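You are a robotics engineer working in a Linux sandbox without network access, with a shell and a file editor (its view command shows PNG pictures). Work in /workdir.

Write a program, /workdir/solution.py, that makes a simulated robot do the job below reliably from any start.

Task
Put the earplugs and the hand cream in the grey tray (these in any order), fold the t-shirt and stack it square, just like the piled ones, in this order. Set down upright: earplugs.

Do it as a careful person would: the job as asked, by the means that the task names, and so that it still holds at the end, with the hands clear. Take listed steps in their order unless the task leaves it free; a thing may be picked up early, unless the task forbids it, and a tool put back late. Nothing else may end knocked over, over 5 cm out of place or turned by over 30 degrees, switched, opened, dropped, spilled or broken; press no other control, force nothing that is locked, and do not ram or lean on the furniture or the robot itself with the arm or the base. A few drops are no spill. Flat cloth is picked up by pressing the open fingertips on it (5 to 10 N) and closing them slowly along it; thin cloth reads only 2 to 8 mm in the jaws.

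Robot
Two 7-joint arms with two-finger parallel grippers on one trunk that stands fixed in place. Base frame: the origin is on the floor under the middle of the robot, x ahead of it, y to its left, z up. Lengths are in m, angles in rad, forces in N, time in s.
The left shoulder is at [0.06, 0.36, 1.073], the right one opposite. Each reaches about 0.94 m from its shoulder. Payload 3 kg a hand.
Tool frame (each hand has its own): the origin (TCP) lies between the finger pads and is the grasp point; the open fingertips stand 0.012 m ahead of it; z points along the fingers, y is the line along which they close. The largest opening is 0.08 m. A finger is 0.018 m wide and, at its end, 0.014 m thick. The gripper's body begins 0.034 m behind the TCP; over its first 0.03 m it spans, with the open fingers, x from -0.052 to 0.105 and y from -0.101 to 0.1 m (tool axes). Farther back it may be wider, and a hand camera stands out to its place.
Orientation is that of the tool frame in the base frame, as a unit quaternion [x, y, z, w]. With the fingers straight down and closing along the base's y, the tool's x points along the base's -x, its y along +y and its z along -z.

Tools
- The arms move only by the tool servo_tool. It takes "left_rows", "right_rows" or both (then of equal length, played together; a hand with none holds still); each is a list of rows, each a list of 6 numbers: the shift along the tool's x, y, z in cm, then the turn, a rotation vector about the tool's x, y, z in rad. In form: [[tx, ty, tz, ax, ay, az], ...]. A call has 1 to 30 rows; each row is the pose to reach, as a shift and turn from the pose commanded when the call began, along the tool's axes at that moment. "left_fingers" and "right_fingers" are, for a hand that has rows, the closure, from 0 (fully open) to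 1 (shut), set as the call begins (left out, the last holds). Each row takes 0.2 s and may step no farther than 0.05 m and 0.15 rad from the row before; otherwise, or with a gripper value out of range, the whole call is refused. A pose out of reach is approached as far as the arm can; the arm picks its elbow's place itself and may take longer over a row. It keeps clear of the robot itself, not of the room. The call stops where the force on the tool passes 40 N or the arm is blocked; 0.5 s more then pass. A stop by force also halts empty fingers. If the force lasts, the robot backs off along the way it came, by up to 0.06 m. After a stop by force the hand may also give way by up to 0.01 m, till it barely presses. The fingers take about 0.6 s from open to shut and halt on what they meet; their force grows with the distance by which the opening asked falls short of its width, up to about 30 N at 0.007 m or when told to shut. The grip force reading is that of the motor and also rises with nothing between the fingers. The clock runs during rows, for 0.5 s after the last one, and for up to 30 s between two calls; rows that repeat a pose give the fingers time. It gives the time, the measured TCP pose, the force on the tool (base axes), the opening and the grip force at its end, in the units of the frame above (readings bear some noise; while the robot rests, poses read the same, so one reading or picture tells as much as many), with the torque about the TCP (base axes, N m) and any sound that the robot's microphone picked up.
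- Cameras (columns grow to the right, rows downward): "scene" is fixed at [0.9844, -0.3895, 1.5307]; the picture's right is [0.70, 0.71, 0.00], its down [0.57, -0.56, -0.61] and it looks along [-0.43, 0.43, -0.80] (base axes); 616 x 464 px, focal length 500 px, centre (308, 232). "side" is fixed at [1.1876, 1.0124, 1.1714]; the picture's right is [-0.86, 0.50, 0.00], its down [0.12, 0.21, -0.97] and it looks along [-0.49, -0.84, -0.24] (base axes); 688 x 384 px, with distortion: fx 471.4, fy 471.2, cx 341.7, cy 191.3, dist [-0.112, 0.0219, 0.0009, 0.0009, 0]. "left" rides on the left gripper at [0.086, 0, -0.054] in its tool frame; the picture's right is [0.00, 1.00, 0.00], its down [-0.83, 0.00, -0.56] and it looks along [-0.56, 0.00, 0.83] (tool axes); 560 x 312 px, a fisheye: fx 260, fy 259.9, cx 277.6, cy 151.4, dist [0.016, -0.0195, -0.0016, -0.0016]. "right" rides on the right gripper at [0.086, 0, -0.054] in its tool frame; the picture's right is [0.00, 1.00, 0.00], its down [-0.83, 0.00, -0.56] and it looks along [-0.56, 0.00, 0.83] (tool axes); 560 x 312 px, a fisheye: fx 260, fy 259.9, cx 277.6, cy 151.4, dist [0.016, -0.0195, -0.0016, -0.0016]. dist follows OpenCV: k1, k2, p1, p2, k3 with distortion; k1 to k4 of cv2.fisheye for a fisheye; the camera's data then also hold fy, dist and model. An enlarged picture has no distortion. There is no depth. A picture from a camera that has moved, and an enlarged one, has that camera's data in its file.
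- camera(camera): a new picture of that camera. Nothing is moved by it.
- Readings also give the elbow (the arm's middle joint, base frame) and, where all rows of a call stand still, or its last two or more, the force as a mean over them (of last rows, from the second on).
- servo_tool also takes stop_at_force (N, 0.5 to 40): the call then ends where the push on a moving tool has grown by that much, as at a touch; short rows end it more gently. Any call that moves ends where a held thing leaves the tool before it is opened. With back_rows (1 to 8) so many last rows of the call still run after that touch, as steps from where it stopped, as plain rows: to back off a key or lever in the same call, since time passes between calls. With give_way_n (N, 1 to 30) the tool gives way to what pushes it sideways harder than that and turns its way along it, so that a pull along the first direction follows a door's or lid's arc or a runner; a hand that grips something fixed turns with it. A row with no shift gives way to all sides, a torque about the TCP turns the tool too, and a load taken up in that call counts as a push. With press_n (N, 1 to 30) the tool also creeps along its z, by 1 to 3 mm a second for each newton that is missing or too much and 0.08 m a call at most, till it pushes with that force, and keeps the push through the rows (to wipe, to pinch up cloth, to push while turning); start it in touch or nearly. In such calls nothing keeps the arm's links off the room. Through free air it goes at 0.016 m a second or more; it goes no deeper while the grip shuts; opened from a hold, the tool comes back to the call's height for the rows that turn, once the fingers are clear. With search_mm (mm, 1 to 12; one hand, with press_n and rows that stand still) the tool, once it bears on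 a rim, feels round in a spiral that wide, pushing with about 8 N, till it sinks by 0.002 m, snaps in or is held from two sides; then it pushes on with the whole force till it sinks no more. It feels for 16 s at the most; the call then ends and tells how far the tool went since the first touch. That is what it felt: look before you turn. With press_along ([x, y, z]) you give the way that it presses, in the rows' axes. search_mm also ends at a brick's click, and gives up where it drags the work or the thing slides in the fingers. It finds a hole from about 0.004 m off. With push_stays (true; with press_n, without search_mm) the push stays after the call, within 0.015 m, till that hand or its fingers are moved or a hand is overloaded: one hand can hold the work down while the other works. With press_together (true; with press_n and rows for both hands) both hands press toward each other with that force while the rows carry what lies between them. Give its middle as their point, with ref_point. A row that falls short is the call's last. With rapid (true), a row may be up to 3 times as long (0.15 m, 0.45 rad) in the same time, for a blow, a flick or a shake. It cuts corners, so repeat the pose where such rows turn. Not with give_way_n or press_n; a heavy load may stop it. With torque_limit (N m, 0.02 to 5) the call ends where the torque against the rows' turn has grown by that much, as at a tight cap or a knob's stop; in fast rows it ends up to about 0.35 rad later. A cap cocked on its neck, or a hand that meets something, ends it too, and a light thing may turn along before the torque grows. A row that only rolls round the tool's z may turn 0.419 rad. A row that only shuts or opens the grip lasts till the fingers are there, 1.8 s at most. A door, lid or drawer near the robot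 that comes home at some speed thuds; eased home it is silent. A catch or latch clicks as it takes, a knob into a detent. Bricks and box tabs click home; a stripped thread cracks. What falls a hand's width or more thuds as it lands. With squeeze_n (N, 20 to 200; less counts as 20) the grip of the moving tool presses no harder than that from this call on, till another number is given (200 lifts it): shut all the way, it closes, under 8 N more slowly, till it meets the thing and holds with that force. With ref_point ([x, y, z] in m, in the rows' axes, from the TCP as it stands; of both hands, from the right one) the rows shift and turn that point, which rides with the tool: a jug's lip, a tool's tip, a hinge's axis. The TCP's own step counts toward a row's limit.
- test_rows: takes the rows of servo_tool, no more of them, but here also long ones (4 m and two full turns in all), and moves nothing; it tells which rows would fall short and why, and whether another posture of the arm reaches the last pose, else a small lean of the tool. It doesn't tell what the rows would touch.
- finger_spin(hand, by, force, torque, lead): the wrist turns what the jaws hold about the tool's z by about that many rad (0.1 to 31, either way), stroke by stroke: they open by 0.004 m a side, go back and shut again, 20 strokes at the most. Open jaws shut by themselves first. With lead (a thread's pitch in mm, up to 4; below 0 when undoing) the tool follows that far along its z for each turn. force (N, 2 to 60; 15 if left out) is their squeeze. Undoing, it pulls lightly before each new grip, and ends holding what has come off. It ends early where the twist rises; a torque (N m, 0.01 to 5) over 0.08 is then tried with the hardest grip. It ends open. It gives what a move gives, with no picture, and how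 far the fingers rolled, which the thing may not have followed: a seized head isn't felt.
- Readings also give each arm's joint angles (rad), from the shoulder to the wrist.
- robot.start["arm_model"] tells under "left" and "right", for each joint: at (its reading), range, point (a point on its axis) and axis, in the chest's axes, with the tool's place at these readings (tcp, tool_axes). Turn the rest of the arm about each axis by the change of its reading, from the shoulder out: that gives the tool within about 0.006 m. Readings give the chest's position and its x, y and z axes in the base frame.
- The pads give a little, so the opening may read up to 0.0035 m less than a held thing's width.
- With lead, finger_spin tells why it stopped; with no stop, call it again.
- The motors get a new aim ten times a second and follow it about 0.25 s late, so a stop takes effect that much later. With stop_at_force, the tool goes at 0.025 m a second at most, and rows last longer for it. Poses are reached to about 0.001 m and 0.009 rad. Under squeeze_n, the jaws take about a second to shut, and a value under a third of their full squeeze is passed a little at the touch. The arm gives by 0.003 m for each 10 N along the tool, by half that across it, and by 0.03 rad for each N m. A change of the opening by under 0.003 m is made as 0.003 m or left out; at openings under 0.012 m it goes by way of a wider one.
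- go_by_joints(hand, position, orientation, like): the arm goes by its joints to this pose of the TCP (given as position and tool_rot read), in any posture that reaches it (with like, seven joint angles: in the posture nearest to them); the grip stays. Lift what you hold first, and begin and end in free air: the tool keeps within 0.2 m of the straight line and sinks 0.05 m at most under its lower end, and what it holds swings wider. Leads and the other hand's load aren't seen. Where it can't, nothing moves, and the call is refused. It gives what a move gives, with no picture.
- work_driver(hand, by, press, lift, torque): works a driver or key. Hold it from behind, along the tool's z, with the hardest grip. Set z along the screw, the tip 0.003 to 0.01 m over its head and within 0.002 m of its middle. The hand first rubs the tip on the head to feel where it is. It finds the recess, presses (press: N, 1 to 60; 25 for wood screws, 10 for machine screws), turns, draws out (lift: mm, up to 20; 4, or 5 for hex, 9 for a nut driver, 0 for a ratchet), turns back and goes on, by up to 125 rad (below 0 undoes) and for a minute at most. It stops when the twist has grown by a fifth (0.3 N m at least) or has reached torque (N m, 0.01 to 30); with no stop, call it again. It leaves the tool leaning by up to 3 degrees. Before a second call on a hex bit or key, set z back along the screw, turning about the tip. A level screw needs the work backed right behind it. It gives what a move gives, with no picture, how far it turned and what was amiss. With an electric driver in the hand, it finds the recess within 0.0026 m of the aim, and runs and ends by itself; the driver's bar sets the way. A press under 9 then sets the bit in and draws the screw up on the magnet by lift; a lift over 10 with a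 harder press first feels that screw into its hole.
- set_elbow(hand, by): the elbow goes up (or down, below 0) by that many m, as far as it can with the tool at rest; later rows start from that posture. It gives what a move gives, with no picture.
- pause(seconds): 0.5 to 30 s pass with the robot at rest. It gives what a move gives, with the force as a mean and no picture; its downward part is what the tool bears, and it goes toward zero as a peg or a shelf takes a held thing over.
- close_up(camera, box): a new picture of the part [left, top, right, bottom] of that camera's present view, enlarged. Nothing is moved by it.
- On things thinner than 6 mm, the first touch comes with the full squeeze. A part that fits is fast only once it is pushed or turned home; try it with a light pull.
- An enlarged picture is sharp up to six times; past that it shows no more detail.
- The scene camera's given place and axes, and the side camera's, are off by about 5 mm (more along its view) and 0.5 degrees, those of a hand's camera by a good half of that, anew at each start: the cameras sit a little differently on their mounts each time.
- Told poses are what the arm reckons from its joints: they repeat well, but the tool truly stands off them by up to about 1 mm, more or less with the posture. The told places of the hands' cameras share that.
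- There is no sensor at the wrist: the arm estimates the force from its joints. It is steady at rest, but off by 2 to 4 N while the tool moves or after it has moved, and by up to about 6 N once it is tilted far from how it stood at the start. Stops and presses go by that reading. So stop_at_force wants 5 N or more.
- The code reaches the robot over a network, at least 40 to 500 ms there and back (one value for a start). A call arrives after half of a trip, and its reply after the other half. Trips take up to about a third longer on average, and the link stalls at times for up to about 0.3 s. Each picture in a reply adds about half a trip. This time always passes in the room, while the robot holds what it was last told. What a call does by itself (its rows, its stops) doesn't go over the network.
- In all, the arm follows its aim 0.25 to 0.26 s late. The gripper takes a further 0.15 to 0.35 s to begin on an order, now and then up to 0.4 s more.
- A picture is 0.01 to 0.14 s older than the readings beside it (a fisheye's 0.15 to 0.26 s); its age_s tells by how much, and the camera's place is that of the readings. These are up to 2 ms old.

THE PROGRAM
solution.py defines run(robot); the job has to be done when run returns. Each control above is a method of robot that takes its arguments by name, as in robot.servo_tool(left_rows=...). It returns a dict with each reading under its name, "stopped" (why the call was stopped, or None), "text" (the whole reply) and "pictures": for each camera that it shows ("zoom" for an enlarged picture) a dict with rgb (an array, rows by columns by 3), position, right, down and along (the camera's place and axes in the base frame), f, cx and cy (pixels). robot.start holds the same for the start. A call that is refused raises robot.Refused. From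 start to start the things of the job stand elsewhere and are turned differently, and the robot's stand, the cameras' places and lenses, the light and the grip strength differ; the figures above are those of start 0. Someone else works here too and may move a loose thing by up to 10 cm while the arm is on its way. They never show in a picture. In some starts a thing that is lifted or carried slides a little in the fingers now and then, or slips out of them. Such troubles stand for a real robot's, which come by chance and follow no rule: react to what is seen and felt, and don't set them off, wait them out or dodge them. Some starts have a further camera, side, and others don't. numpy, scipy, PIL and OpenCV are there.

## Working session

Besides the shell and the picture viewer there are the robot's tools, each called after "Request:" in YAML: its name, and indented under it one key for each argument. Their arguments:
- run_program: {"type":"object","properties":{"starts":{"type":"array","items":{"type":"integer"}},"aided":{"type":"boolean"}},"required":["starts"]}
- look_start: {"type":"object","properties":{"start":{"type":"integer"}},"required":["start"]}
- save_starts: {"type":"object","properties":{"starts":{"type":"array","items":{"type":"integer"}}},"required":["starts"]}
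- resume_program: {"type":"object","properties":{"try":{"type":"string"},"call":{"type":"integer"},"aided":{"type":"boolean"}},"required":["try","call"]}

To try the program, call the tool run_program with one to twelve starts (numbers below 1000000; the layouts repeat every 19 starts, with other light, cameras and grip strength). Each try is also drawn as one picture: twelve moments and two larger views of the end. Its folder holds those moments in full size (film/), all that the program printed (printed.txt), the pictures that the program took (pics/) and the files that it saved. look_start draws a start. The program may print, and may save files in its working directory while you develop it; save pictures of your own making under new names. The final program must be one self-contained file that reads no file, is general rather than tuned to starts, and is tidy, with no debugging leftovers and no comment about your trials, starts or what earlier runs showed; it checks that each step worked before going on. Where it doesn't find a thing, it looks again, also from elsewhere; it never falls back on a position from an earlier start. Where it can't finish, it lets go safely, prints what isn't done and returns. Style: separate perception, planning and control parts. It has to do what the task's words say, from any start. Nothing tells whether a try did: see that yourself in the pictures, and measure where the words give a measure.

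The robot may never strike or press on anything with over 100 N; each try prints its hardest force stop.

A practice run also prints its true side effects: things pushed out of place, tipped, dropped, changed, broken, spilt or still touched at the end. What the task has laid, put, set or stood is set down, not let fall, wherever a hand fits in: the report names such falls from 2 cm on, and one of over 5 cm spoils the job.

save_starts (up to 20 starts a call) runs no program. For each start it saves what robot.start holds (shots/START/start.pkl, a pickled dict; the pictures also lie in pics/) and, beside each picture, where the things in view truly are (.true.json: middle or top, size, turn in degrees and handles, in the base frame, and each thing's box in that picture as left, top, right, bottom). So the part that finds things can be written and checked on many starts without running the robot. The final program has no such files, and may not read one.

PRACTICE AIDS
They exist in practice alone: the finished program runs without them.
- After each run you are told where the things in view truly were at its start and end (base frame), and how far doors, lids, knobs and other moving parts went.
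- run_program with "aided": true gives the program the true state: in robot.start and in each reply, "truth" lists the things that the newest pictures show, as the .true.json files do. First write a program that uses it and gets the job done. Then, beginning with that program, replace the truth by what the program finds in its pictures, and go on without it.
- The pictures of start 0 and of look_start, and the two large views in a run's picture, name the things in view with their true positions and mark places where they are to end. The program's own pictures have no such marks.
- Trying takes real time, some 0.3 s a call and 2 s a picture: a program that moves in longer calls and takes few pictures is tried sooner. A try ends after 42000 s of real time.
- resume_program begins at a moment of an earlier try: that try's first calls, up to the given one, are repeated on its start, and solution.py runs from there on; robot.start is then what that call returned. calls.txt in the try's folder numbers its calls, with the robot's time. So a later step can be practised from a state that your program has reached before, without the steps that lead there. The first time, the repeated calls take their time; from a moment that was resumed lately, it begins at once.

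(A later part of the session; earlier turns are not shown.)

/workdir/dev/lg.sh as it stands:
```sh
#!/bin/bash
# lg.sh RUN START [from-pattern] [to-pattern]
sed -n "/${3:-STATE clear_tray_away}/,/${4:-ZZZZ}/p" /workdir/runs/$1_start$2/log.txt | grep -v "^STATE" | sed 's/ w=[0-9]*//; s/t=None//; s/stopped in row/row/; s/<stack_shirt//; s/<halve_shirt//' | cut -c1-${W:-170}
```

```bash
cd /workdir && cat src/e_job.py
```

```text
# ------------------------------------------------------------------------------------- the job

HOLDS_CLOTH, HOLDS_TWO_LAYERS = 0.0015, 0.0033
SHOULDER_HALF_SPAN = 0.18
HEM_SETBACK = 0.035
NEAR_DEPTH, NEAR_OPENING = 0.045, 0.05


class Job:
    """The steps of the job; each looks before it acts and checks what came of it."""

    def __init__(self, robot):
        self.robot, self.arms = robot, Arms(robot)
        self.bench = Bench(ROUGH_BENCH_HEIGHT, None, None)
        self.mount_shift = {hand: np.zeros(3) for hand in HANDS}
        self.pile = self.pile_home = self.tray = self.tray_home = None
        self.pile_height = ROUGH_PILE_HEIGHT
        self.shirt_y = None

    # Looking

    def picture(self, hand):
        data = self.robot.camera(camera=hand)["pictures"][hand]
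        return Picture(data, self.arms.opening(hand), self.bench.z, self.mount_shift[hand])

    def look_from(self, height, **spots):
        """Take the named hands, open, above these spots and get a picture from each."""
        self.arms.move({hand: reaching(hand, np.asarray(xy), self.bench.z + height, 0) for hand, xy in spots.items()},
                       openings={hand: FULL_OPENING for hand in spots})
        for hand in spots:
            self.arms.unwind(hand)
        return [self.picture(hand) for hand in spots]

    def search(self, name, hand, around, find, height=0.42):
        """Look for a thing from above a spot and, if it does not show, from elsewhere."""
        for *shift, scale in ((0, 0, 1), (0.05, -0.1, 1), (-0.03, 0.1, 1), (-0.04, 0, 0.6), (-0.04, -0.15, 0.6), (0.06, 0, 0.6)):
            found = find(*self.look_from(max(0.2, height * scale), **{hand: np.add(around, shift)}))
            if found:
                return found
        raise Trouble(f"the {name} was not found")

    def see_pile(self, expected):
        around = np.clip(expected.centre[0] - 0.14, 0.5, 0.64), max(expected.centre[1], -0.68)
        self.pile = self.search("pile", "right", around, lambda picture: follow_pile(
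            picture, self.bench, self.pile._replace(place=expected), self.pile_height))
        return self.pile.place

    def see_shirt(self, y, height=0.36):
        """The shirt's outline, seen by both hands, and the two pictures."""
        pictures = self.look_from(height, left=(0.56, y + 0.17), right=(0.56, y - 0.17))
        outlines = cloth_outlines(pictures, self.bench, 0.004, pile=self.pile)
        if not outlines:
            raise Trouble("the shirt was not found")
        return outlines[0], pictures

    def survey(self):
        """Calibrate the hand cameras and measure the table and the pile."""
        for x, height in ((0.6, 0.40), (0.56, 0.43), (0.62, 0.36)):
            pictures = self.look_from(height, left=(x, 0.25), right=(x, -0.55))
            shifts = [find_mount_shift(picture, self.arms.pose(hand)) for hand, picture in zip(HANDS, pictures)]
            if all(shift is not None for shift in shifts):
                break
        self.mount_shift.update({hand: shift for hand, shift in zip(HANDS, shifts) if shift is not None})
        self.bench = self.search("table", "left", (0.53, 0.25), lambda picture: find_bench([picture], self.bench.z))
        bare = find_bare_spot([self.picture("left")], self.bench)
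        self.arms.move({"left": pose(bare, self.bench.z + 0.1)}, openings={"left": 0.02})
        self.arms.move({"left": pose(bare, self.bench.z + 0.025)}, stop_at_force=8)
        self.arms.touch_down(["left"], 9)
        self.bench = self.bench._replace(z=self.arms.pose("left").point[2] - FINGERTIP)
        self.arms.rise(["left"], 0.12)
        self.pile = self.search("pile", "right", (0.62, -0.58), lambda picture: find_pile(picture, self.bench), 0.46)
        self.pile_home = self.pile.place

    # Jars and tray

    def see_jars(self):
        """Look for the tray and the jars. Tells how the jars lie and where there is cloth."""
        jars, trays, cloth = dict.fromkeys(JARS), [], []

        def find(picture):
            jars.update({jar: find_jar(picture, self.bench, jar) for jar in JARS if not jars[jar]})
            trays.extend(filter(None, [find_tray(picture, self.bench)]))
            cloth.extend(cloth_outlines([picture], self.bench, 0.01))
            return trays and all(jars.values())

        y = max(self.bench.left - 0.33, self.tray.centre[1] - 0.05 if self.tray else 0)
        self.search("tray or a jar", "left", (0.62, y), find, 0.36)
        self.tray = trays[0]
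        return jars, cloth

    def fill_tray(self):
        """Handle one jar at a time, looking anew each time, until both stand in the tray."""
        for _ in range(12):
            jars, cloth = self.see_jars()
            waiting = [jar for jar, lie in jars.items() if lie.tip or not in_tray(jar, lie.centre, self.tray)]
            if not waiting:
                return
            jar = waiting[0]
            try:
                if jars[jar].tip:
                    self.stand_up(jar, jars[jar])
                else:
                    self.put_in_tray(jar, jars, cloth)
            except Trouble as trouble:
                print(f"Looking for the {jar.name} again: {trouble}")
                self.let_go()
        raise Trouble("the jars did not get into the tray")

    def pick(self, jar, lie, grasp, opening=FULL_OPENING):
        """Take a jar, checking on the way that it is still there. Tells where it was taken."""
        arms = self.arms
        for gap, leeway in ((0.12, 0.025), (0.055, 0.012)):
            arms.move({"left": raised(grasp, gap)}, openings={"left": opening})
            seen = find_jar(self.picture("left"), self.bench, jar)
            if not seen or distance(seen.centre, lie.centre) > leeway or seen.tip == 90 != lie.tip:
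                raise Trouble("it is no longer where it was")
            grasp, lie = shifted(grasp, np.append(seen.centre - lie.centre, 0)), seen
        arms.move({"left": raised(grasp, 0.035)})
        if not arms.lower("left", grasp.point[2]):
            raise Trouble("the fingers met something")
        arms.set_fingers(["left"], 0, squeeze_n=25)
        if arms.opening("left") < 0.025:
            raise Trouble("the grasp missed")
        return grasp

    def put_in_tray(self, jar, jars, cloth):
        """Carry a standing jar over the tray's wall and set it down; if that fails, take it back."""
        arms, other = self.arms, next(other for other in JARS if other != jar)
        slot = plan_slot(jar, self.tray, other, jars[other].centre)
        walls = evenly(np.repeat(rectangle(self.tray, TRAY_LENGTH, TRAY_WIDTH), 5, 0))
        obstacles = np.vstack([jars[other].centre + other.radius * unit(np.arange(0, 360, 30)), walls, *cloth])
        plan = plan_jar_move(jars[jar].centre, slot, self.bench.z + jar.grip, obstacles)
        if plan is None:
            raise Trouble("it is out of reach")
        grasp, goal = self.pick(jar, jars[jar], plan[0]), plan[1]
        passes_other = distance(np.linspace(grasp.point[:2], slot.centre, 20), jars[other].centre).min() < 0.075
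        lift = max(TRAY_HEIGHT, other.height * passes_other) + 0.014
        for start, end in ((grasp, goal), (goal, grasp)):
            arms.move({"left": raised(start, lift)}, {"left": raised(end, lift)}, step=0.025)
            if arms.lower("left", end.point[2], slack=0.016):
                break
        arms.release(["left"], arms.opening("left") + 0.012, (0, 0, 0.1))

    def stand_up(self, jar, lie):
        """Take a fallen jar one step toward standing: to a bare corner, or through a quarter turn there."""
        arms, z = self.arms, self.bench.z + jar.radius
        corner = np.array([self.bench.front + 0.1, self.bench.left - 0.1])
        if lie.tip == 180:
            grasp = self.pick(jar, lie, reaching("left", lie.centre, self.bench.z + jar.grip, -90))
            goal = pose(corner, z + 0.014, 180, 60, 0)
        elif distance(lie.centre, corner) > 0.06 or abs(lie.angle) > 25:
            yaw = wrap(lie.angle + 135, 180) - 45
            grasp = self.pick(jar, lie, reaching("left", lie.centre, z + 0.016, yaw), jar.height + 0.02)
            goal = pose(corner, z + 0.012, yaw - lie.angle)
        else:
            grasp = self.pick(jar, lie, pose(spot(lie, jar.height / 2 - 0.013, 0), z, lie.angle + 180))
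            goal = pose(corner, self.bench.z + jar.height - 0.012, 180, 66, 0)
        lift = 0.042 if distance(lie.centre, corner) > 0.06 else 0.025
        arms.move({"left": raised(grasp, lift)}, {"left": raised(goal, lift)}, step=0.03)
        arms.lower("left", goal.point[2])
        arms.release(["left"], arms.opening("left") + 0.02, -0.06 * goal.axes[:, 2])
        arms.rise(["left"], 0.1)

    def slide_tray(self, goal):
        """Slide the tray by one of its walls."""
        arms = self.arms
        for attempt in range(5):
            jars, _ = self.see_jars()
            if distance(self.tray.centre, goal.centre) < 0.02 and abs(self.tray.angle - goal.angle) < 10:
                return
            point = plan_tray_hold(self.tray, jars)
            hold, target = (pose(spot(tray, *point), self.bench.z + 0.021, tray.angle) for tray in (self.tray, goal))
            arms.move({"left": raised(hold, 0.1)}, {"left": raised(hold, 0.04)}, openings={"left": 0.028})
            if arms.lower("left", hold.point[2]):
                arms.set_fingers(["left"], 0, squeeze_n=20)
                arms.move({"left": raised(target, arms.pose("left").point[2] - target.point[2])}, step=0.02)
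                self.tray = goal
            arms.release(["left"], 0.025, (0, 0, 0.1))
        raise Trouble("the tray could not be slid")

    def clear_tray_away(self):
        self.tray_home = self.tray
        self.slide_tray(Place(np.array([np.clip(self.tray.centre[0], 0.66, 0.76), min(self.bench.left - 0.06, 0.47)]), 0))

    # Pile

    def slide_pile(self, goal, within, degrees, left_limit=np.inf):
        place = self.see_pile(self.pile.place)
        for _ in range(5):
            if distance(place.centre, goal.centre) < within and abs(wrap(place.angle - goal.angle)) < degrees:
                return
            aim = goal._replace(angle=place.angle + wrap(goal.angle - place.angle))
            if abs(aim.angle - place.angle) < degrees * 0.7:
                aim = goal._replace(angle=place.angle)
            self.pile_height = self.arms.drag("right", plan_drag(self.pile, aim, self.bench, left_limit),
                                              self.bench.z + self.pile_height) - self.bench.z
            place = self.see_pile(aim)
        raise Trouble("the pile could not be slid")

    def return_pile(self):
        """Push the pile home by its rim, since pressing on it would shift the shirt that it carries."""
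        home, bare = self.pile_home, self.pile
        if misplacement(self.see_pile(bare.place), bare.place) < 0.05:
            self.pile = bare
        for _ in range(5):
            miss = misplacement(self.pile.place, home)
            fingers, end = min((plan_push(self.pile, home, way) for way in (0, -90)), key=lambda plan: misplacement(plan[1], home))
            note("push", self.pile.place, fingers[0], fingers[-1], end, "home", home)
            if miss < 0.02 or misplacement(end, home) > miss - 0.008:
                break
            self.arms.push("right", fingers, self.bench.z)
            self.see_pile(end)
        if misplacement(self.pile.place, home) > 0.045:
            raise Trouble("the pile could not be put back")

    # Shirt

    def check_hold(self, hands=HANDS, least=HOLDS_CLOTH):
        for hand in hands:
            if self.arms.opening(hand) < least:
                raise Trouble(f"the {hand} hand does not hold the cloth")

    def pinch(self, targets, deeper, least=HOLDS_CLOTH, **options):
        """Pinch the cloth; a hand that gets too few layers tries again farther in from the edge."""
        for enough in (least, least, HOLDS_CLOTH, HOLDS_CLOTH):
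            self.arms.pinch(targets, **options)
            targets = {hand: shifted(target, np.append(0.01 * deeper[hand], 0))
                       for hand, target in targets.items() if self.arms.opening(hand) < enough}
            if not targets:
                return
            self.arms.release(list(targets), 0.04, (0, 0, 0.04))
        raise Trouble("the cloth could not be pinched")

    def lane(self):
        """The middle of the free stretch of table between the pile and the tray."""
        pile_edge = rectangle(*self.pile)[:, 1].max()
        return np.clip((pile_edge + self.tray.centre[1] - TRAY_WIDTH / 2) / 2, -0.01, 0.03)

    def see_cuffs(self):
        def find_roughly(picture):
            outlines = cloth_outlines([picture], self.bench, 0.006, pile=self.pile)
            return outlines and find_cuffs(outlines[0])

        def find_closely(picture):
            outlines = cloth_outlines([picture], self.bench, 0.006, Grid.around(middle, 0.2, 0.001), self.pile)
            return outlines and find_cuffs(outlines[0])

        rough = self.search("shirt's cuffs", "right", (0.56, self.pile.place.centre[1] + 0.42), find_roughly, 0.3)
        middle = (rough[0].point + rough[1].point) / 2
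        return self.search("shirt's cuffs", "right", middle - [0.04, 0], find_closely, 0.2)

    def spread(self):
        """Lift the shirt by its cuffs and lay it down with its hem toward the robot."""
        arms, z, front, y = self.arms, self.bench.z, self.bench.front, self.lane()
        left, right = self.see_cuffs()
        way = min(left, right, key=lambda corner: corner.point[0]).inward
        at_left, at_right = spot(Place(left.point, way), 0.039, 0.014), spot(Place(right.point, way), 0.012, 0.012)
        arms.move({"left": pose(at_left + [-0.07, 0.33], z + 0.21, way - 47, 12)}, openings={"left": 0.04})
        self.pinch({"right": pose(at_right, z, way - 27)}, {"right": unit(way + 45)}, thickness=0.008)
        arms.move({"right": pose(at_right + [0.008, -0.052], z + 0.11, way - 27, 30, 80)})
        self.pinch({"left": pose(at_left, z, way - 47, 12)}, {"left": unit(way)})
        arms.move({"left": pose((0.62, at_left[1] + 0.13), z + 0.26, -35, 30), "right": pose((0.66, at_right[1] - 0.07), z + 0.26, 10, 30)},
                  {"left": pose((0.62, y + 0.18), z + 0.51, -25, 45), "right": pose((0.62, y - 0.34), z + 0.51, 0, 45)},
                  {"left": pose((0.56, y + 0.35), z + 0.66, -15, 55), "right": pose((0.56, y - 0.35), z + 0.66, -5, 55)})
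        self.check_hold()
        path = ((3, front - 0.05, 0.59, 0.35, 45), (5, front - 0.05, 0.36, 0.35, 30), (8, 0.84, 0.24, 0.35, 30),
                (3, 0.89, 0.33, 0.35, 40), (6, 0.87, 0.07, 0.30, 22))
        arms.move(*(Swing(rows, "even", abreast(x, y, z + height, half_span, tilt, (None, None)))
                    for rows, x, height, half_span, tilt in path))
        self.check_hold()
        arms.release(HANDS, 0.06)

    def take_edge(self, place, points, **options):
        """Pinch two points of an edge that faces the robot. Tells how far apart to hold them, halved."""
        self.pinch({hand: pose(point, self.bench.z, place.angle + yaw) for hand, point, yaw in zip(HANDS, points, (-90, 90))},
                   {hand: unit(place.angle + way) for hand, way in zip(HANDS, (-60, 60))}, **options)
        return distance(*(self.arms.pose(hand).point for hand in HANDS)) / 2 + 0.003

    def swing(self, y, half_span, *path):
        """Carry the cloth between both hands through (rows, pace, x, height, tilt)."""
        self.arms.move(*(Swing(rows, pace, abreast(x, y, self.bench.z + height, half_span, tilt))
                         for rows, pace, x, height, tilt in path))
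        self.check_hold()

    def turn_over(self, hem, length):
        """Lift the shirt by its hem and lay it down, other side up, with its collar toward the robot."""
        y, clear = self.lane(), self.bench.front - 0.06
        half_span = self.take_edge(hem, spot(hem, 0.03, np.array([1, -1]) * (length / 2 - 0.015)))
        self.swing(y, half_span, (7, "start", 0.62, 0.36, 10), (7, "stop", 0.58, 0.72, 40))
        self.swing(y, half_span, (3, "soft", clear, 0.68, 35), (6, "soft", clear, 0.31, 10), (10, "soft", 0.86, 0.45, 40),
                   (2, "even", 0.86, 0.45, 40), (10, "soft", 0.86, 0.06, 15))
        self.arms.release(HANDS, 0.05)

    def fold_in_half(self, collar, outline):
        """Lift the shirt by its shoulders, lay its lower half down and the upper half back over it."""
        y, hem_goal = self.shirt_y, self.bench.front + 0.04
        sides = np.array([1, -1]) * SHOULDER_HALF_SPAN
        inset = 0.034 + np.nanmedian([extent(outline, collar, side)[0] for side in sides])
        half_span = self.take_edge(collar, spot(collar, inset, sides), least=HOLDS_TWO_LAYERS, force=9)
        drag_height = 0.394 - 1.25 * (inset - 0.085)
        for attempt in range(3):
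            hem = self.lay_lower_half(half_span, drag_height)
            note("hem", hem, "inset", inset, "height", drag_height)
            if -0.035 < hem - hem_goal < 0.016:
                break
            drag_height += np.clip((hem_goal - hem) / 1.6, -0.02, 0.008)
        x = hem - HEM_SETBACK + inset - 0.017
        self.swing(y, half_span, (5, "soft", x + 0.005, 0.075, 0), (3, "even", x, 0.028, 0))
        self.arms.release(HANDS, 0.045)
        return Place(np.array([hem - HEM_SETBACK, y]), 0)

    def lay_lower_half(self, half_span, drag_height):
        """Draw the hanging shirt over the table's edge and begin to fold it back. Tells where the hem lies."""
        y, clear = self.shirt_y, self.bench.front - 0.06
        self.swing(y, half_span, (7, "start", 0.62, 0.36, 10), (7, "stop", 0.58, 0.70, 40))
        self.swing(y, half_span, (3, "soft", clear, 0.66, 35), (6, "soft", clear, 0.22, 10), (8, "soft", 0.87, 0.20, 30),
                   (5, "soft", 0.87, drag_height, 40))
        self.swing(y, half_span, (4, "soft", 0.895, 0.28, 35), (7, "soft", 0.70, 0.16, 0))
        return find_laid_hem([self.picture(hand) for hand in HANDS], self.bench, y)

    def take_crease(self, collar, length):
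        """Pinch the halved shirt at both ends of its left crease, one hand at a time as the arms come close."""
        arms, z, crease = self.arms, self.bench.z, self.pile.width / 2
        near, far = spot(collar, HEM_SETBACK + NEAR_DEPTH, crease + 0.014), spot(collar, length - 0.025, crease + 0.002)
        lean = next((tilt for tilt in range(12, 40, 2)
                     if stretch("left", pose(far, z + 0.016, -180, tilt, 0)) < FULL_STRETCH), 40)
        arms.move(Swing(8, "start", {"left": pose((0.68, 0.25), z + 0.26, -100, 5, -20), "right": pose((0.55, -0.15), z + 0.3, 0, 5)}),
                  Swing(7, "stop", {"left": pose(far, z + 0.1, -180, lean, 0), "right": pose(near - [0.03, 0.24], z + 0.14, 0, 20)}))
        self.pinch({"left": pose(far, z, -180, lean, 0)}, {"left": -unit(collar.angle)},
                   least=0.0036, opening=0.05, thickness=0.008, force=9)
        arms.move({"left": pose(far - [0.005, 0], z + 0.052, -180, 34, -62)},
                  {"right": pose(near - [0.02, 0.07], z + 0.08, 0, 20)})
        self.pinch({"right": pose(near, z, 0, 20)}, {"right": unit(collar.angle)},
                   least=0.0036, opening=NEAR_OPENING, thickness=0.008, force=9)
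        return near, far

    def fold_onto_pile(self, collar, length):
        """Lift the halved shirt along its left crease and lay it on the pile with both sides under."""
        arms, z, pile = self.arms, self.bench.z, self.pile
        near, far = self.take_crease(collar, length)
        half_span, angle = distance(near, far) / 2 + 0.003, pile.place.angle + 180
        arms.move(Swing(5, "soft", {"left": pose(far - [0, 0.02], z + 0.12, -180, 34, -55),
                                    "right": pose(near - [0.003, 0.02], z + 0.12, 0, 28, 25)}),
                  Swing(8, "start", in_line(np.array([0.70, 0.06]), 30, z + 0.36, half_span, 20)),
                  Swing(9, "stop", in_line(np.array([0.62, -0.12]), 85, z + 0.64, half_span, 35)))
        self.check_hold()
        middle = half_span + 0.02 - length / 2

        def over_pile(inward, height, tilt):
            return in_line(spot(pile.place, middle, inward - pile.width / 2), angle, z + self.pile_height + height, half_span, tilt)

        arms.move(Swing(9, "soft", over_pile(0.02, 0.56, 30)), Swing(4, "even", over_pile(0.02, 0.56, 30)))
        arms.move(Swing(12, "soft", over_pile(0.277, 0.268, 20)))
        arms.move(Swing(12, "soft", over_pile(0.018, 0.04, 0)))
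        self.check_hold()
        arms.release(HANDS, 0.04, np.append(0.02 * unit(angle + 30), 0.08))
        self.pile_height += 0.022
        arms.move(Swing(9, "soft", {"left": pose((0.5, 0.2), z + 0.36), "right": pose((0.52, pile.place.centre[1]), z + 0.41)}),
                  openings={hand: FULL_OPENING for hand in HANDS})

    def halve_shirt(self):
        """Get the shirt folded in half. Tells the collar's place and the folded length."""
        self.shirt_y = 0.045
        self.spread()
        outline, _ = self.see_shirt(self.lane())
        hem = find_hem(outline)
        note("hem edge", hem)
        if not hem:
            raise Trouble("the hem was not found")
        self.turn_over(*hem)
        outline, _ = self.see_shirt(self.lane())
        collar = find_collar(outline)
        note("collar", collar)
        if not collar:
            raise Trouble("the collar was not found")
        expected = self.fold_in_half(collar, outline)
        return self.see_half(expected)

    def see_half(self, expected):
        """The place of the halved shirt's collar, with the middle line taken from the print, and its length."""
        outline, pictures = self.see_shirt(self.shirt_y)
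        logo = find_print(pictures, outline, self.bench.z + 0.01)
        if not logo or abs(logo.angle) > 10:
            raise Trouble("the shirt does not lie folded in half")
        collar = expected._replace(angle=np.clip(heading(logo.centre - expected.centre), -6, 6))
        note("half", expected, logo, collar.angle, [extent(outline, collar, across)[1] for across in (0.13, -0.13)])
        self.shirt_edge = outline[:, 1].min()
        return collar, extent(outline, collar, self.pile.width / 2)[1]

    def stack_shirt(self):
        self.clear_tray_away()
        collar, length = self.halve_shirt()
        self.slide_pile(Place(np.array([self.bench.front + 0.095, -0.43]), -68), 0.015, 7, self.shirt_edge)
        self.fold_onto_pile(collar, length)

    def put_back(self):
        self.return_pile()
        self.slide_tray(self.tray_home)

    def let_go(self):
        """Put down what the hands hold and take them clear."""
        arms = self.arms
        if 0.02 < arms.opening("left") < 0.06 and arms.reading["left_grip_force"] > 5:
            arms.lower("left", self.bench.z + 0.022)
        arms.set_fingers(HANDS, FULL_OPENING)
        arms.rise([hand for hand in HANDS if arms.pose(hand).point[2] < self.bench.z + 0.15] or ["left"], 0.1)


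def note(*values):
    print(*values)


def run(robot):
    job = Job(robot)
    job.survey()
    job.fill_tray()
    job.stack_shirt()
    job.put_back()
```

```bash
cd /workdir && cat dev/r_var.py dev/r_full.py dev/wrap.py dev/sh.sh; cat dev/pv.py dev/fin.py; ls; ls tries | tail -15
```

```text
import os as _os
def dev(robot):
    global NEAR_DEPTH, NEAR_OPENING
    s = int(_os.getcwd().split('start')[-1]); v = s % 4
    NEAR_DEPTH, NEAR_OPENING = (0.045, 0.057)[v % 2], (0.05, 0.066)[v // 2]
    note('variant', v, NEAR_DEPTH, NEAR_OPENING)
    inner = Job.check_hold
    def check_hold(job, *a, **k):
        if _sys._getframe(1).f_code.co_name == 'fold_onto_pile' and job.arms.pose('left').point[2] > 1.2: scene(job)
        inner(job, *a, **k)
    Job.check_hold = check_hold
    hooks()
    _final_run(Spy(robot))
def dev(robot):
    hooks()
    _final_run(Spy(robot))


# ---- DEV WRAPPER
import time as _time, traceback as _tb, sys as _sys, pickle as _pk, base64 as _b64


def LOG(*a):
    with open('log.txt', 'a') as f:
        print(*a, file=f)


def note(*a):
    with np.printoptions(precision=3, suppress=True, linewidth=200):
        LOG('   #', *[round(x, 4) if isinstance(x, float) else x for x in a])


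_print = print
def print(*a, **k):
    _print(*a, **k)
    if 'file' not in k: LOG('   PRINT', *a)


class Spy:
    def __init__(s, robot, n=0):
        s.r, s.start, s.Refused, s.n, s.cpu = robot, robot.start, robot.Refused, n, _time.process_time()

    def __getattr__(s, name):
        def call(**a):
            cpu = _time.process_time() - s.cpu
            rep = getattr(s.r, name)(**a)
            s.n += 1
            fr, who = _sys._getframe(1), []
            while fr and len(who) < 3:
                if fr.f_code.co_name not in ('_servo', '<listcomp>', '<genexpr>', '<lambda>', '<dictcomp>', 'move', 'stay', 'picture', 'look_from', 'run'): who.append(fr.f_code.co_name)
                fr = fr.f_back
            f = lambda v, n=3: ','.join(f'{x:.{n}f}' for x in v)
            o = f"[{s.n}] {'<'.join(who)} {a.get('camera') or len(a.get('left_rows') or a.get('right_rows') or [])} t={rep.get('time_s')} w={_time.time() % 100000:.0f}" + (f' cpu={cpu:.1f}' if cpu > 0.5 else '')
            for h in HANDS:
                if h + '_rows' in a: o += f" | {h[0]} {f(rep[h + '_position'])} F{f(rep[h + '_ft_force'], 0)} o{rep[h + '_opening'] * 1000:.1f} g{rep[h + '_grip_force']:.0f}" + (' q' + f(rep[h + '_joint angles'], 1) if QLOG else '')
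                if a.get('hand') == h: o += f" | {name} {h[0]} {f(rep[h + '_position'])} q{f(rep[h + '_joint angles'], 1)}"
            if rep.get('stopped'): o += ' STOP ' + str(rep['stopped'])[:90]
            if 'camera' in a:
                for t in rep.get('truth') or []:
                    if 'neck' in t: o += f"\n      T hem {f(t['own_corners'][0])} {f(t['own_corners'][1])} cuff {f(t['own_corners'][2])} {f(t['own_corners'][3])} neck {f(t['neck'])} top {t['top_z']} C {' '.join(f(c[:2]) for c in t['corners'])}"
                    elif 'centre' in t and TRUTH and any(k in t['name'] for k in TRUTH): o += f"\n      T {t['name']} {f(t['centre'])} {t.get('yaw')}"
            LOG(o)
            s.cpu = _time.process_time()
            return rep
        return call


def keep(job, tag, **more):
    state = {k: v for k, v in vars(job).items() if k not in ('robot', 'arms')}
    LOG(f'STATE {tag} {job.robot.n} ' + repr(dict(state, **more)).replace('\n', ' ').replace('np.float64', '').replace('array(', 'np.array('))


def restore(job, state):
    vars(job).update(state)


TRUTH = ('folded',)
QLOG = True
_final_run = run


def run(robot):
    try:
        dev(robot)
    except Exception:
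        LOG(_tb.format_exc())
        _print(_tb.format_exc().strip().split("\n")[-1])


def after(name, extra=None):
    inner = getattr(Job, name)
    def outer(job, *a, **k):
        out = inner(job, *a, **k)
        if extra: extra(job)
        keep(job, name, **({'OUT': out} if out is not None and name != 'see_shirt' else {}))
        return out
    outer.__code__ = outer.__code__.replace(co_name='run')
    setattr(Job, name, outer)


def scene(job): job.robot.camera(camera='scene')
def top(job):
    c = job.pile.place.centre
    job.look_from(0.42, right=(np.clip(c[0] - 0.1, 0.5, 0.66), max(c[1], -0.68)))
def hooks():
    for n in ('survey', 'fill_tray', 'clear_tray_away', 'spread', 'turn_over', 'fold_in_half', 'see_half', 'slide_pile', 'return_pile'): after(n)
    after('take_crease'); after('fold_onto_pile', top)
#!/bin/bash
# sh.sh RUN START [from] [to] : short log
W=400 /workdir/dev/lg.sh "$@" | grep -v "T hem\|,0.749 \|touch_down\|search<\|rise<\|^  File\|^    [~^a-z]\|^       *[~^]" | sed 's/np.float64//g; s/Place(centre=array//g; s/\(\.[0-9]\{3\}\)[0-9]*/\1/g; s/<dev[^ ]*//; s/angle=//g' | { if [ -z "$Q" ]; then sed 's/ q[-0-9.,]*//g'; else cat; fi; } | cut -c1-${WW:-190}
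#!/usr/bin/env python3
# pv.py RUN starts pattern[,z] index : views in the pile's true frame (collar up)
exec(open('/workdir/dev/see.py').read())
pat,z=(sys.argv[3]+',0.80').split(',')[:2]; z=float(z); res=float(os.environ.get('R',0.0011)); C=int(os.environ.get('C',4)); ims=[]
for rs in sys.argv[2].split(','):
    run,s=rs.split(':') if ':' in rs else (sys.argv[1],rs)
    al=list(calls(run,s,'')); pile=None; sel=[]
    for p,f,l,T,st in al:
        if 'pile' in T: pile=T['pile']
        if re.search(pat,l) and pile is not None: sel.append((p,f,l,T,pile))
    for k in sys.argv[4].split(','):
        if not -len(sel)<=int(k)<len(sel): ims.append(None); continue
        p,f,l,T,pile=sel[int(k)]; pl=Place(pile[:2],pile[3]+90)
        a=np.arange(0.235,-0.235,-res); b=np.arange(0.2,-0.2,-res); pts=spot(pl,a[:,None]+0*b,b[None]+0*a[:,None]); ch=[]
        for c in range(3): p.maps['c']=p.maps['rgb'][...,c]; ch.append(np.nan_to_num(p.sample('c',lifted(pts,z))))
        im=np.stack(ch[::-1],-1).clip(0,255); im=np.ascontiguousarray((255*(im/255)**float(os.environ.get('G',0.9))).astype(np.uint8))
        px=lambda u,v:(int(round((0.2-v)/res)),int(round((0.235-u)/res)))
        cv2.rectangle(im,px(0.186,0.143),px(-0.186,-0.143),(0,200,255),1)
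        cv2.rectangle(im,px(0.161,0.118),px(-0.161,-0.118),(0,120,255),1)
        cv2.line(im,px(0.235,0),px(0.15,0),(0,0,255),1); cv2.line(im,px(0.05,0),px(-0.05,0),(0,0,255),1)
        for kk,col in (('hem',(0,255,255)),('cuff',(255,0,255)),('neck',(0,255,0))):
            for q in T.get(kk,[]): cv2.circle(im,px(*local(pl,q[:2])),3,col,1)
        for col,t in(((0,0,0),3),((0,255,255),1)): cv2.putText(im,f'{s} {l.split()[0]}',(4,14),0,0.45,col,t)
        ims.append(im)
z0=np.zeros_like(next(i for i in ims if i is not None)); ims=[z0 if i is None else i for i in ims]; ims+=[z0]*(-len(ims)%C)
cv2.imwrite('/workdir/v/o.png',np.vstack([np.hstack(ims[k:k+C]) for k in range(0,len(ims),C)]))
#!/usr/bin/env python3
# fin.py RUN starts : the shirt's true rectangle in the pile's frame at each picture after laying
import sys,re,numpy as np
for rs in sys.argv[2].split(','):
    run,s=rs.split(':') if ':' in rs else (sys.argv[1],rs)
    L=open(f'/workdir/runs/{run}_start{s}/log.txt').read().split('\n'); last=None; call=''; seen=None
    for i,l in enumerate(L):
        if l.startswith('['): call=l.split(' t=')[0]
        m=re.match(r'      T hem (\S+) (\S+) cuff (\S+) (\S+) neck (\S+) top (\S+) C (.*)',l)
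        if m and eval(m[5])[1]<-0.3 and float(m[6])>0.79:
            for k in L[max(0,i-4):i+5]:
                p=re.match(r'      T folded work t-shirt (\S+) (\S+)',k)
                if p and eval(p[1])[2]>0.76: seen=(np.array(eval(p[1]))[:2],np.radians(float(p[2])+90))
            if not seen: continue
            c,a=seen; R=np.array([[np.cos(a),np.sin(a)],[-np.sin(a),np.cos(a)]]); f=lambda t:R@(np.array(eval(t))[:2]-c)*100
            C=np.array([f(t) for t in m[7].split()]); al=np.sort(C[:,0]); ac=np.sort(C[:,1])
            e=C[1]-C[0]; ang=(np.degrees(np.arctan2(e[1],e[0]))+45)%90-45
            o=f"len {al[2:].mean()-al[:2].mean():.1f} wid {ac[2:].mean()-ac[:2].mean():.1f} ang {ang:+.0f} | end {al[:2].mean()+18.6:+.1f} collar {al[2:].mean()-18.6:+.1f} right {ac[:2].mean()+14.3:+.1f} left {ac[2:].mean()-14.3:+.1f} | neck {f(m[5])[0]:.1f},{f(m[5])[1]:+.1f} hem {f(m[1])[0]:.0f},{f(m[1])[1]:+.0f} {f(m[2])[0]:.0f},{f(m[2])[1]:+.0f} top {float(m[6]):.3f}"
            if o!=last: print(s,call[:22].ljust(22),o)
            last=o
__pycache__
build.sh
dev
pics
runs
shots
solution.py
src
src_v1
src_v2
src_v3
start0
vls: cannot access 'tries': No such file or directory
```

```bash
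cd /workdir && python3 dev/fin.py 044 60,61,62,63,64,65,66,67,68,69,70,71; python3 dev/pv.py 044 60,61,62,63,64,65,66,67,68,69,70,71 "top,0.80" 0
```

```text
60 [140] top<stack_shirt< len 32.9 wid 26.8 ang +2 | end +0.6 collar -3.7 right +0.1 left -1.6 | neck 16.9,-0.8 hem 9,-2 13,-8 top 0.821
60 [148] search<see_pile< len 32.9 wid 26.8 ang -3 | end +0.6 collar -3.7 right +0.2 left -1.6 | neck 16.9,-0.6 hem 9,-2 13,-8 top 0.822
61 [137] top<stack_shirt< len 33.0 wid 25.7 ang +2 | end -0.8 collar -5.0 right +0.2 left -2.7 | neck 15.5,-0.9 hem 9,-2 12,-8 top 0.819
61 [145] search<see_pile< len 32.8 wid 25.9 ang -7 | end -0.5 collar -4.9 right -0.1 left -2.8 | neck 15.6,-0.8 hem 9,-2 12,-8 top 0.819
62 [126] top<stack_shirt< len 31.1 wid 27.2 ang +1 | end +1.6 collar -4.5 right -0.6 left -2.0 | neck 16.1,-2.1 hem 10,-1 12,-8 top 0.834
62 [134] search<see_pile< len 31.0 wid 27.2 ang +1 | end +1.8 collar -4.4 right -0.6 left -2.0 | neck 16.1,-1.9 hem 10,-1 12,-8 top 0.834
64 [138] top<stack_shirt< len 30.7 wid 26.5 ang -0 | end +2.6 collar -3.9 right +0.4 left -1.7 | neck 16.9,-1.6 hem 13,-1 12,-6 top 0.838
65 [148] top<stack_shirt< len 32.6 wid 23.9 ang -6 | end -1.8 collar -6.4 right +0.7 left -4.0 | neck 12.2,+0.7 hem -3,-5 -14,+7 top 0.847
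65 [156] search<see_pile< len 32.6 wid 23.1 ang -1 | end -1.7 collar -6.4 right +1.0 left -4.5 | neck 12.2,+0.7 hem -2,-5 -14,+7 top 0.849
65 [161] search<see_pile< len 32.4 wid 23.3 ang -2 | end -1.8 collar -6.5 right +1.0 left -4.3 | neck 12.2,+0.7 hem -3,-5 -14,+7 top 0.848
66 [147] top<stack_shirt< len 30.2 wid 27.1 ang -5 | end +2.1 collar -4.8 right -0.9 left -2.5 | neck 14.3,-1.9 hem 12,+2 13,-8 top 0.826
66 [159] search<see_pile< len 31.3 wid 26.1 ang -2 | end +1.1 collar -4.8 right -0.8 left -3.4 | neck 14.3,-2.0 hem 12,+2 12,-8 top 0.826
67 [135] top<stack_shirt< len 31.2 wid 26.7 ang +5 | end +0.5 collar -5.5 right -0.6 left -2.5 | neck 15.1,-2.3 hem 11,-2 11,-6 top 0.824
67 [143] search<see_pile< len 31.3 wid 26.7 ang +5 | end +0.5 collar -5.4 right -0.6 left -2.5 | neck 15.0,-2.5 hem 11,-2 11,-7 top 0.825
68 [142] top<stack_shirt< len 33.0 wid 24.9 ang +3 | end +0.3 collar -3.8 right +0.9 left -2.9 | neck 15.6,-1.1 hem 11,-1 10,-7 top 0.829
68 [150] search<see_pile< len 32.6 wid 25.3 ang +3 | end +0.4 collar -4.1 right +0.7 left -2.6 | neck 15.5,-1.2 hem 11,-1 9,-7 top 0.829
69 [139] top<stack_shirt< len 32.6 wid 25.9 ang +3 | end +0.1 collar -4.5 right +1.1 left -1.6 | neck 15.6,+0.0 hem 8,-4 12,-10 top 0.826
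69 [147] search<see_pile< len 32.6 wid 26.0 ang -3 | end +0.2 collar -4.5 right +1.1 left -1.6 | neck 15.6,+0.2 hem 8,-3 13,-9 top 0.826
69 [152] search<see_pile< len 32.6 wid 26.0 ang -3 | end +0.0 collar -4.5 right +1.0 left -1.6 | neck 15.6,-0.1 hem 8,-4 13,-10 top 0.826
70 [150] top<stack_shirt< len 32.5 wid 27.3 ang +2 | end +0.1 collar -4.6 right -0.8 left -2.1 | neck 15.7,-2.6 hem 10,-1 12,-8 top 0.822
70 [158] search<see_pile< len 32.5 wid 27.3 ang +1 | end +0.1 collar -4.6 right -0.7 left -2.0 | neck 15.7,-2.6 hem 10,-1 11,-8 top 0.821
71 [131] top<stack_shirt< len 30.6 wid 27.5 ang -4 | end +2.1 collar -4.5 right +0.0 left -1.1 | neck 16.6,-2.8 hem 12,-0 11,-9 top 0.829
71 [139] search<see_pile< len 30.6 wid 27.5 ang -4 | end +2.2 collar -4.4 right -0.1 left -1.2 | neck 16.7,-2.7 hem 12,-0 11,-9 top 0.828
71 [144] search<see_pile< len 30.7 wid 27.3 ang -3 | end +2.0 collar -4.5 right +0.0 left -1.3 | neck 16.6,-2.8 hem 12,-0 11,-9 top 0.831
```

View /workdir/v/o.png

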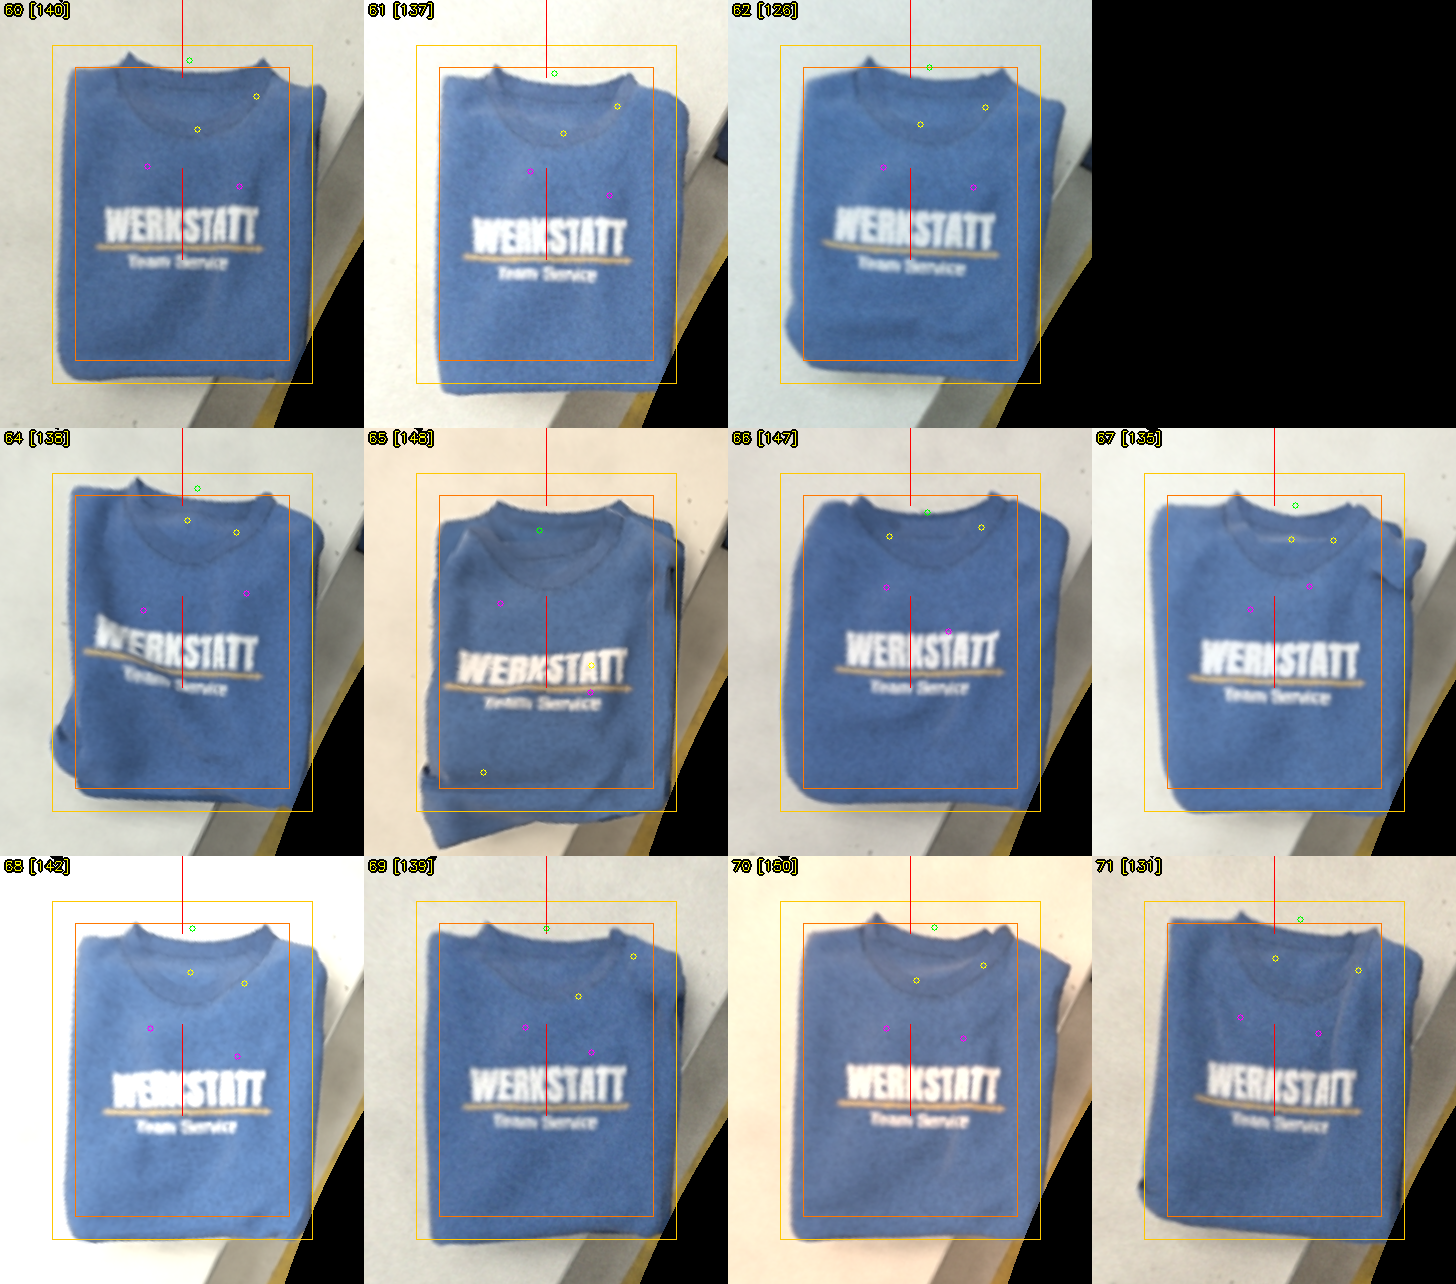

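```bash
cd /workdir && dev/sh.sh 044 63 "STATE fold_in_half" | cut -c1-260 | head -50; echo; dev/sh.sh 044 64 "STATE fold_onto" | head -30
```

```text
[107] see_shirt<see_half 12 t=214.4 | l 0.559,0.214,1.101 F0,1,-0 o80.1 g0 | r 0.561,-0.125,1.100 F2,1,1 o80.1 g0
[108] unwind<see_shirt<see_half 0 t=216.4 | go_by_joints l 0.559,0.214,1.101
[109] see_shirt<see_half left 
[110] see_shirt<see_half right 
   # half ([0.535, 0.045]), 0) ([0.707, 0.03 ]), -1.347) -4.912 [(0.323), (0.351)]
      T folded work t-shirt 0.806,-0.713,0.769 -90.0
[113] drag<slide_pile 9 t=222.8 | r 0.674,-0.721,0.797 F0,-0,2 o19.8 g0
[116] drag<slide_pile 24 t=230.8 | r 0.591,-0.331,0.789 F1,-5,10 o19.4 g0
      T folded work t-shirt 0.666,-0.477,0.769 -148.0
[121] drag<slide_pile 9 t=238.5 | r 0.606,-0.498,0.801 F-0,0,3 o20.0 g0
[126] drag<slide_pile 4 t=245.0 | r 0.589,-0.449,0.790 F2,-2,6 o19.8 g0
      T folded work t-shirt 0.653,-0.443,0.769 -154.0
[130] take_crease<fold_onto_pile 15 t=252.1 | l 0.843,0.154,0.840 F-2,1,1 o80.1 g0 | r 0.607,-0.056,0.879 F1,-1,2 o79.6 g0
[131] pinch<pinch<take_crease 4 t=253.6 | l 0.842,0.155,0.763 F1,-2,1 o49.9 g0
[133] set_fingers<pinch<pinch 1 t=260.5 | l 0.844,0.155,0.759 F-0,0,9 o6.2 g15
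[134] take_crease<fold_onto_pile 8 t=263.7 | l 0.838,0.155,0.788 F-0,1,-1 o4.6 g40 | r 0.619,0.114,0.820 F0,-2,1 o79.6 g0
[135] pinch<pinch<take_crease 5 t=264.7 | r 0.634,0.178,0.814 F0,-0,0 o65.6 g0
Traceback (most recent call last):
<run_path>.Trouble: the right hand did not get where it should


      T folded work t-shirt 0.644,-0.442,0.769 -153.0
   # push ([ 0.633, -0.433]), (-64.511)) ([ 0.55 , -0.275]), (-64.511)) ([ 0.603, -0.687]), (-1.921)) ([ 0.782, -0.66 ]), (-1.921)) home ([ 0.774, -0.664]), (12.227))
[141] push<return_pile<put_back 12 t=263.8 | r 0.532,-0.239,0.755 F0,-0,0 o80.1 g0
[142] push<return_pile<put_back 22 t=268.9 | r 0.587,-0.663,0.759 F-0,1,1 o80.1 g0 STOP row 22 (right hand): the force on the tool passed its limit at 40 N (the readin
Traceback (most recent call last):
<run_path>.Trouble: a move was stopped: row 22 (right hand): the force on the tool passed its limit at 40 N (the readings are from after the stop); the commanded pose is now the measured one
```

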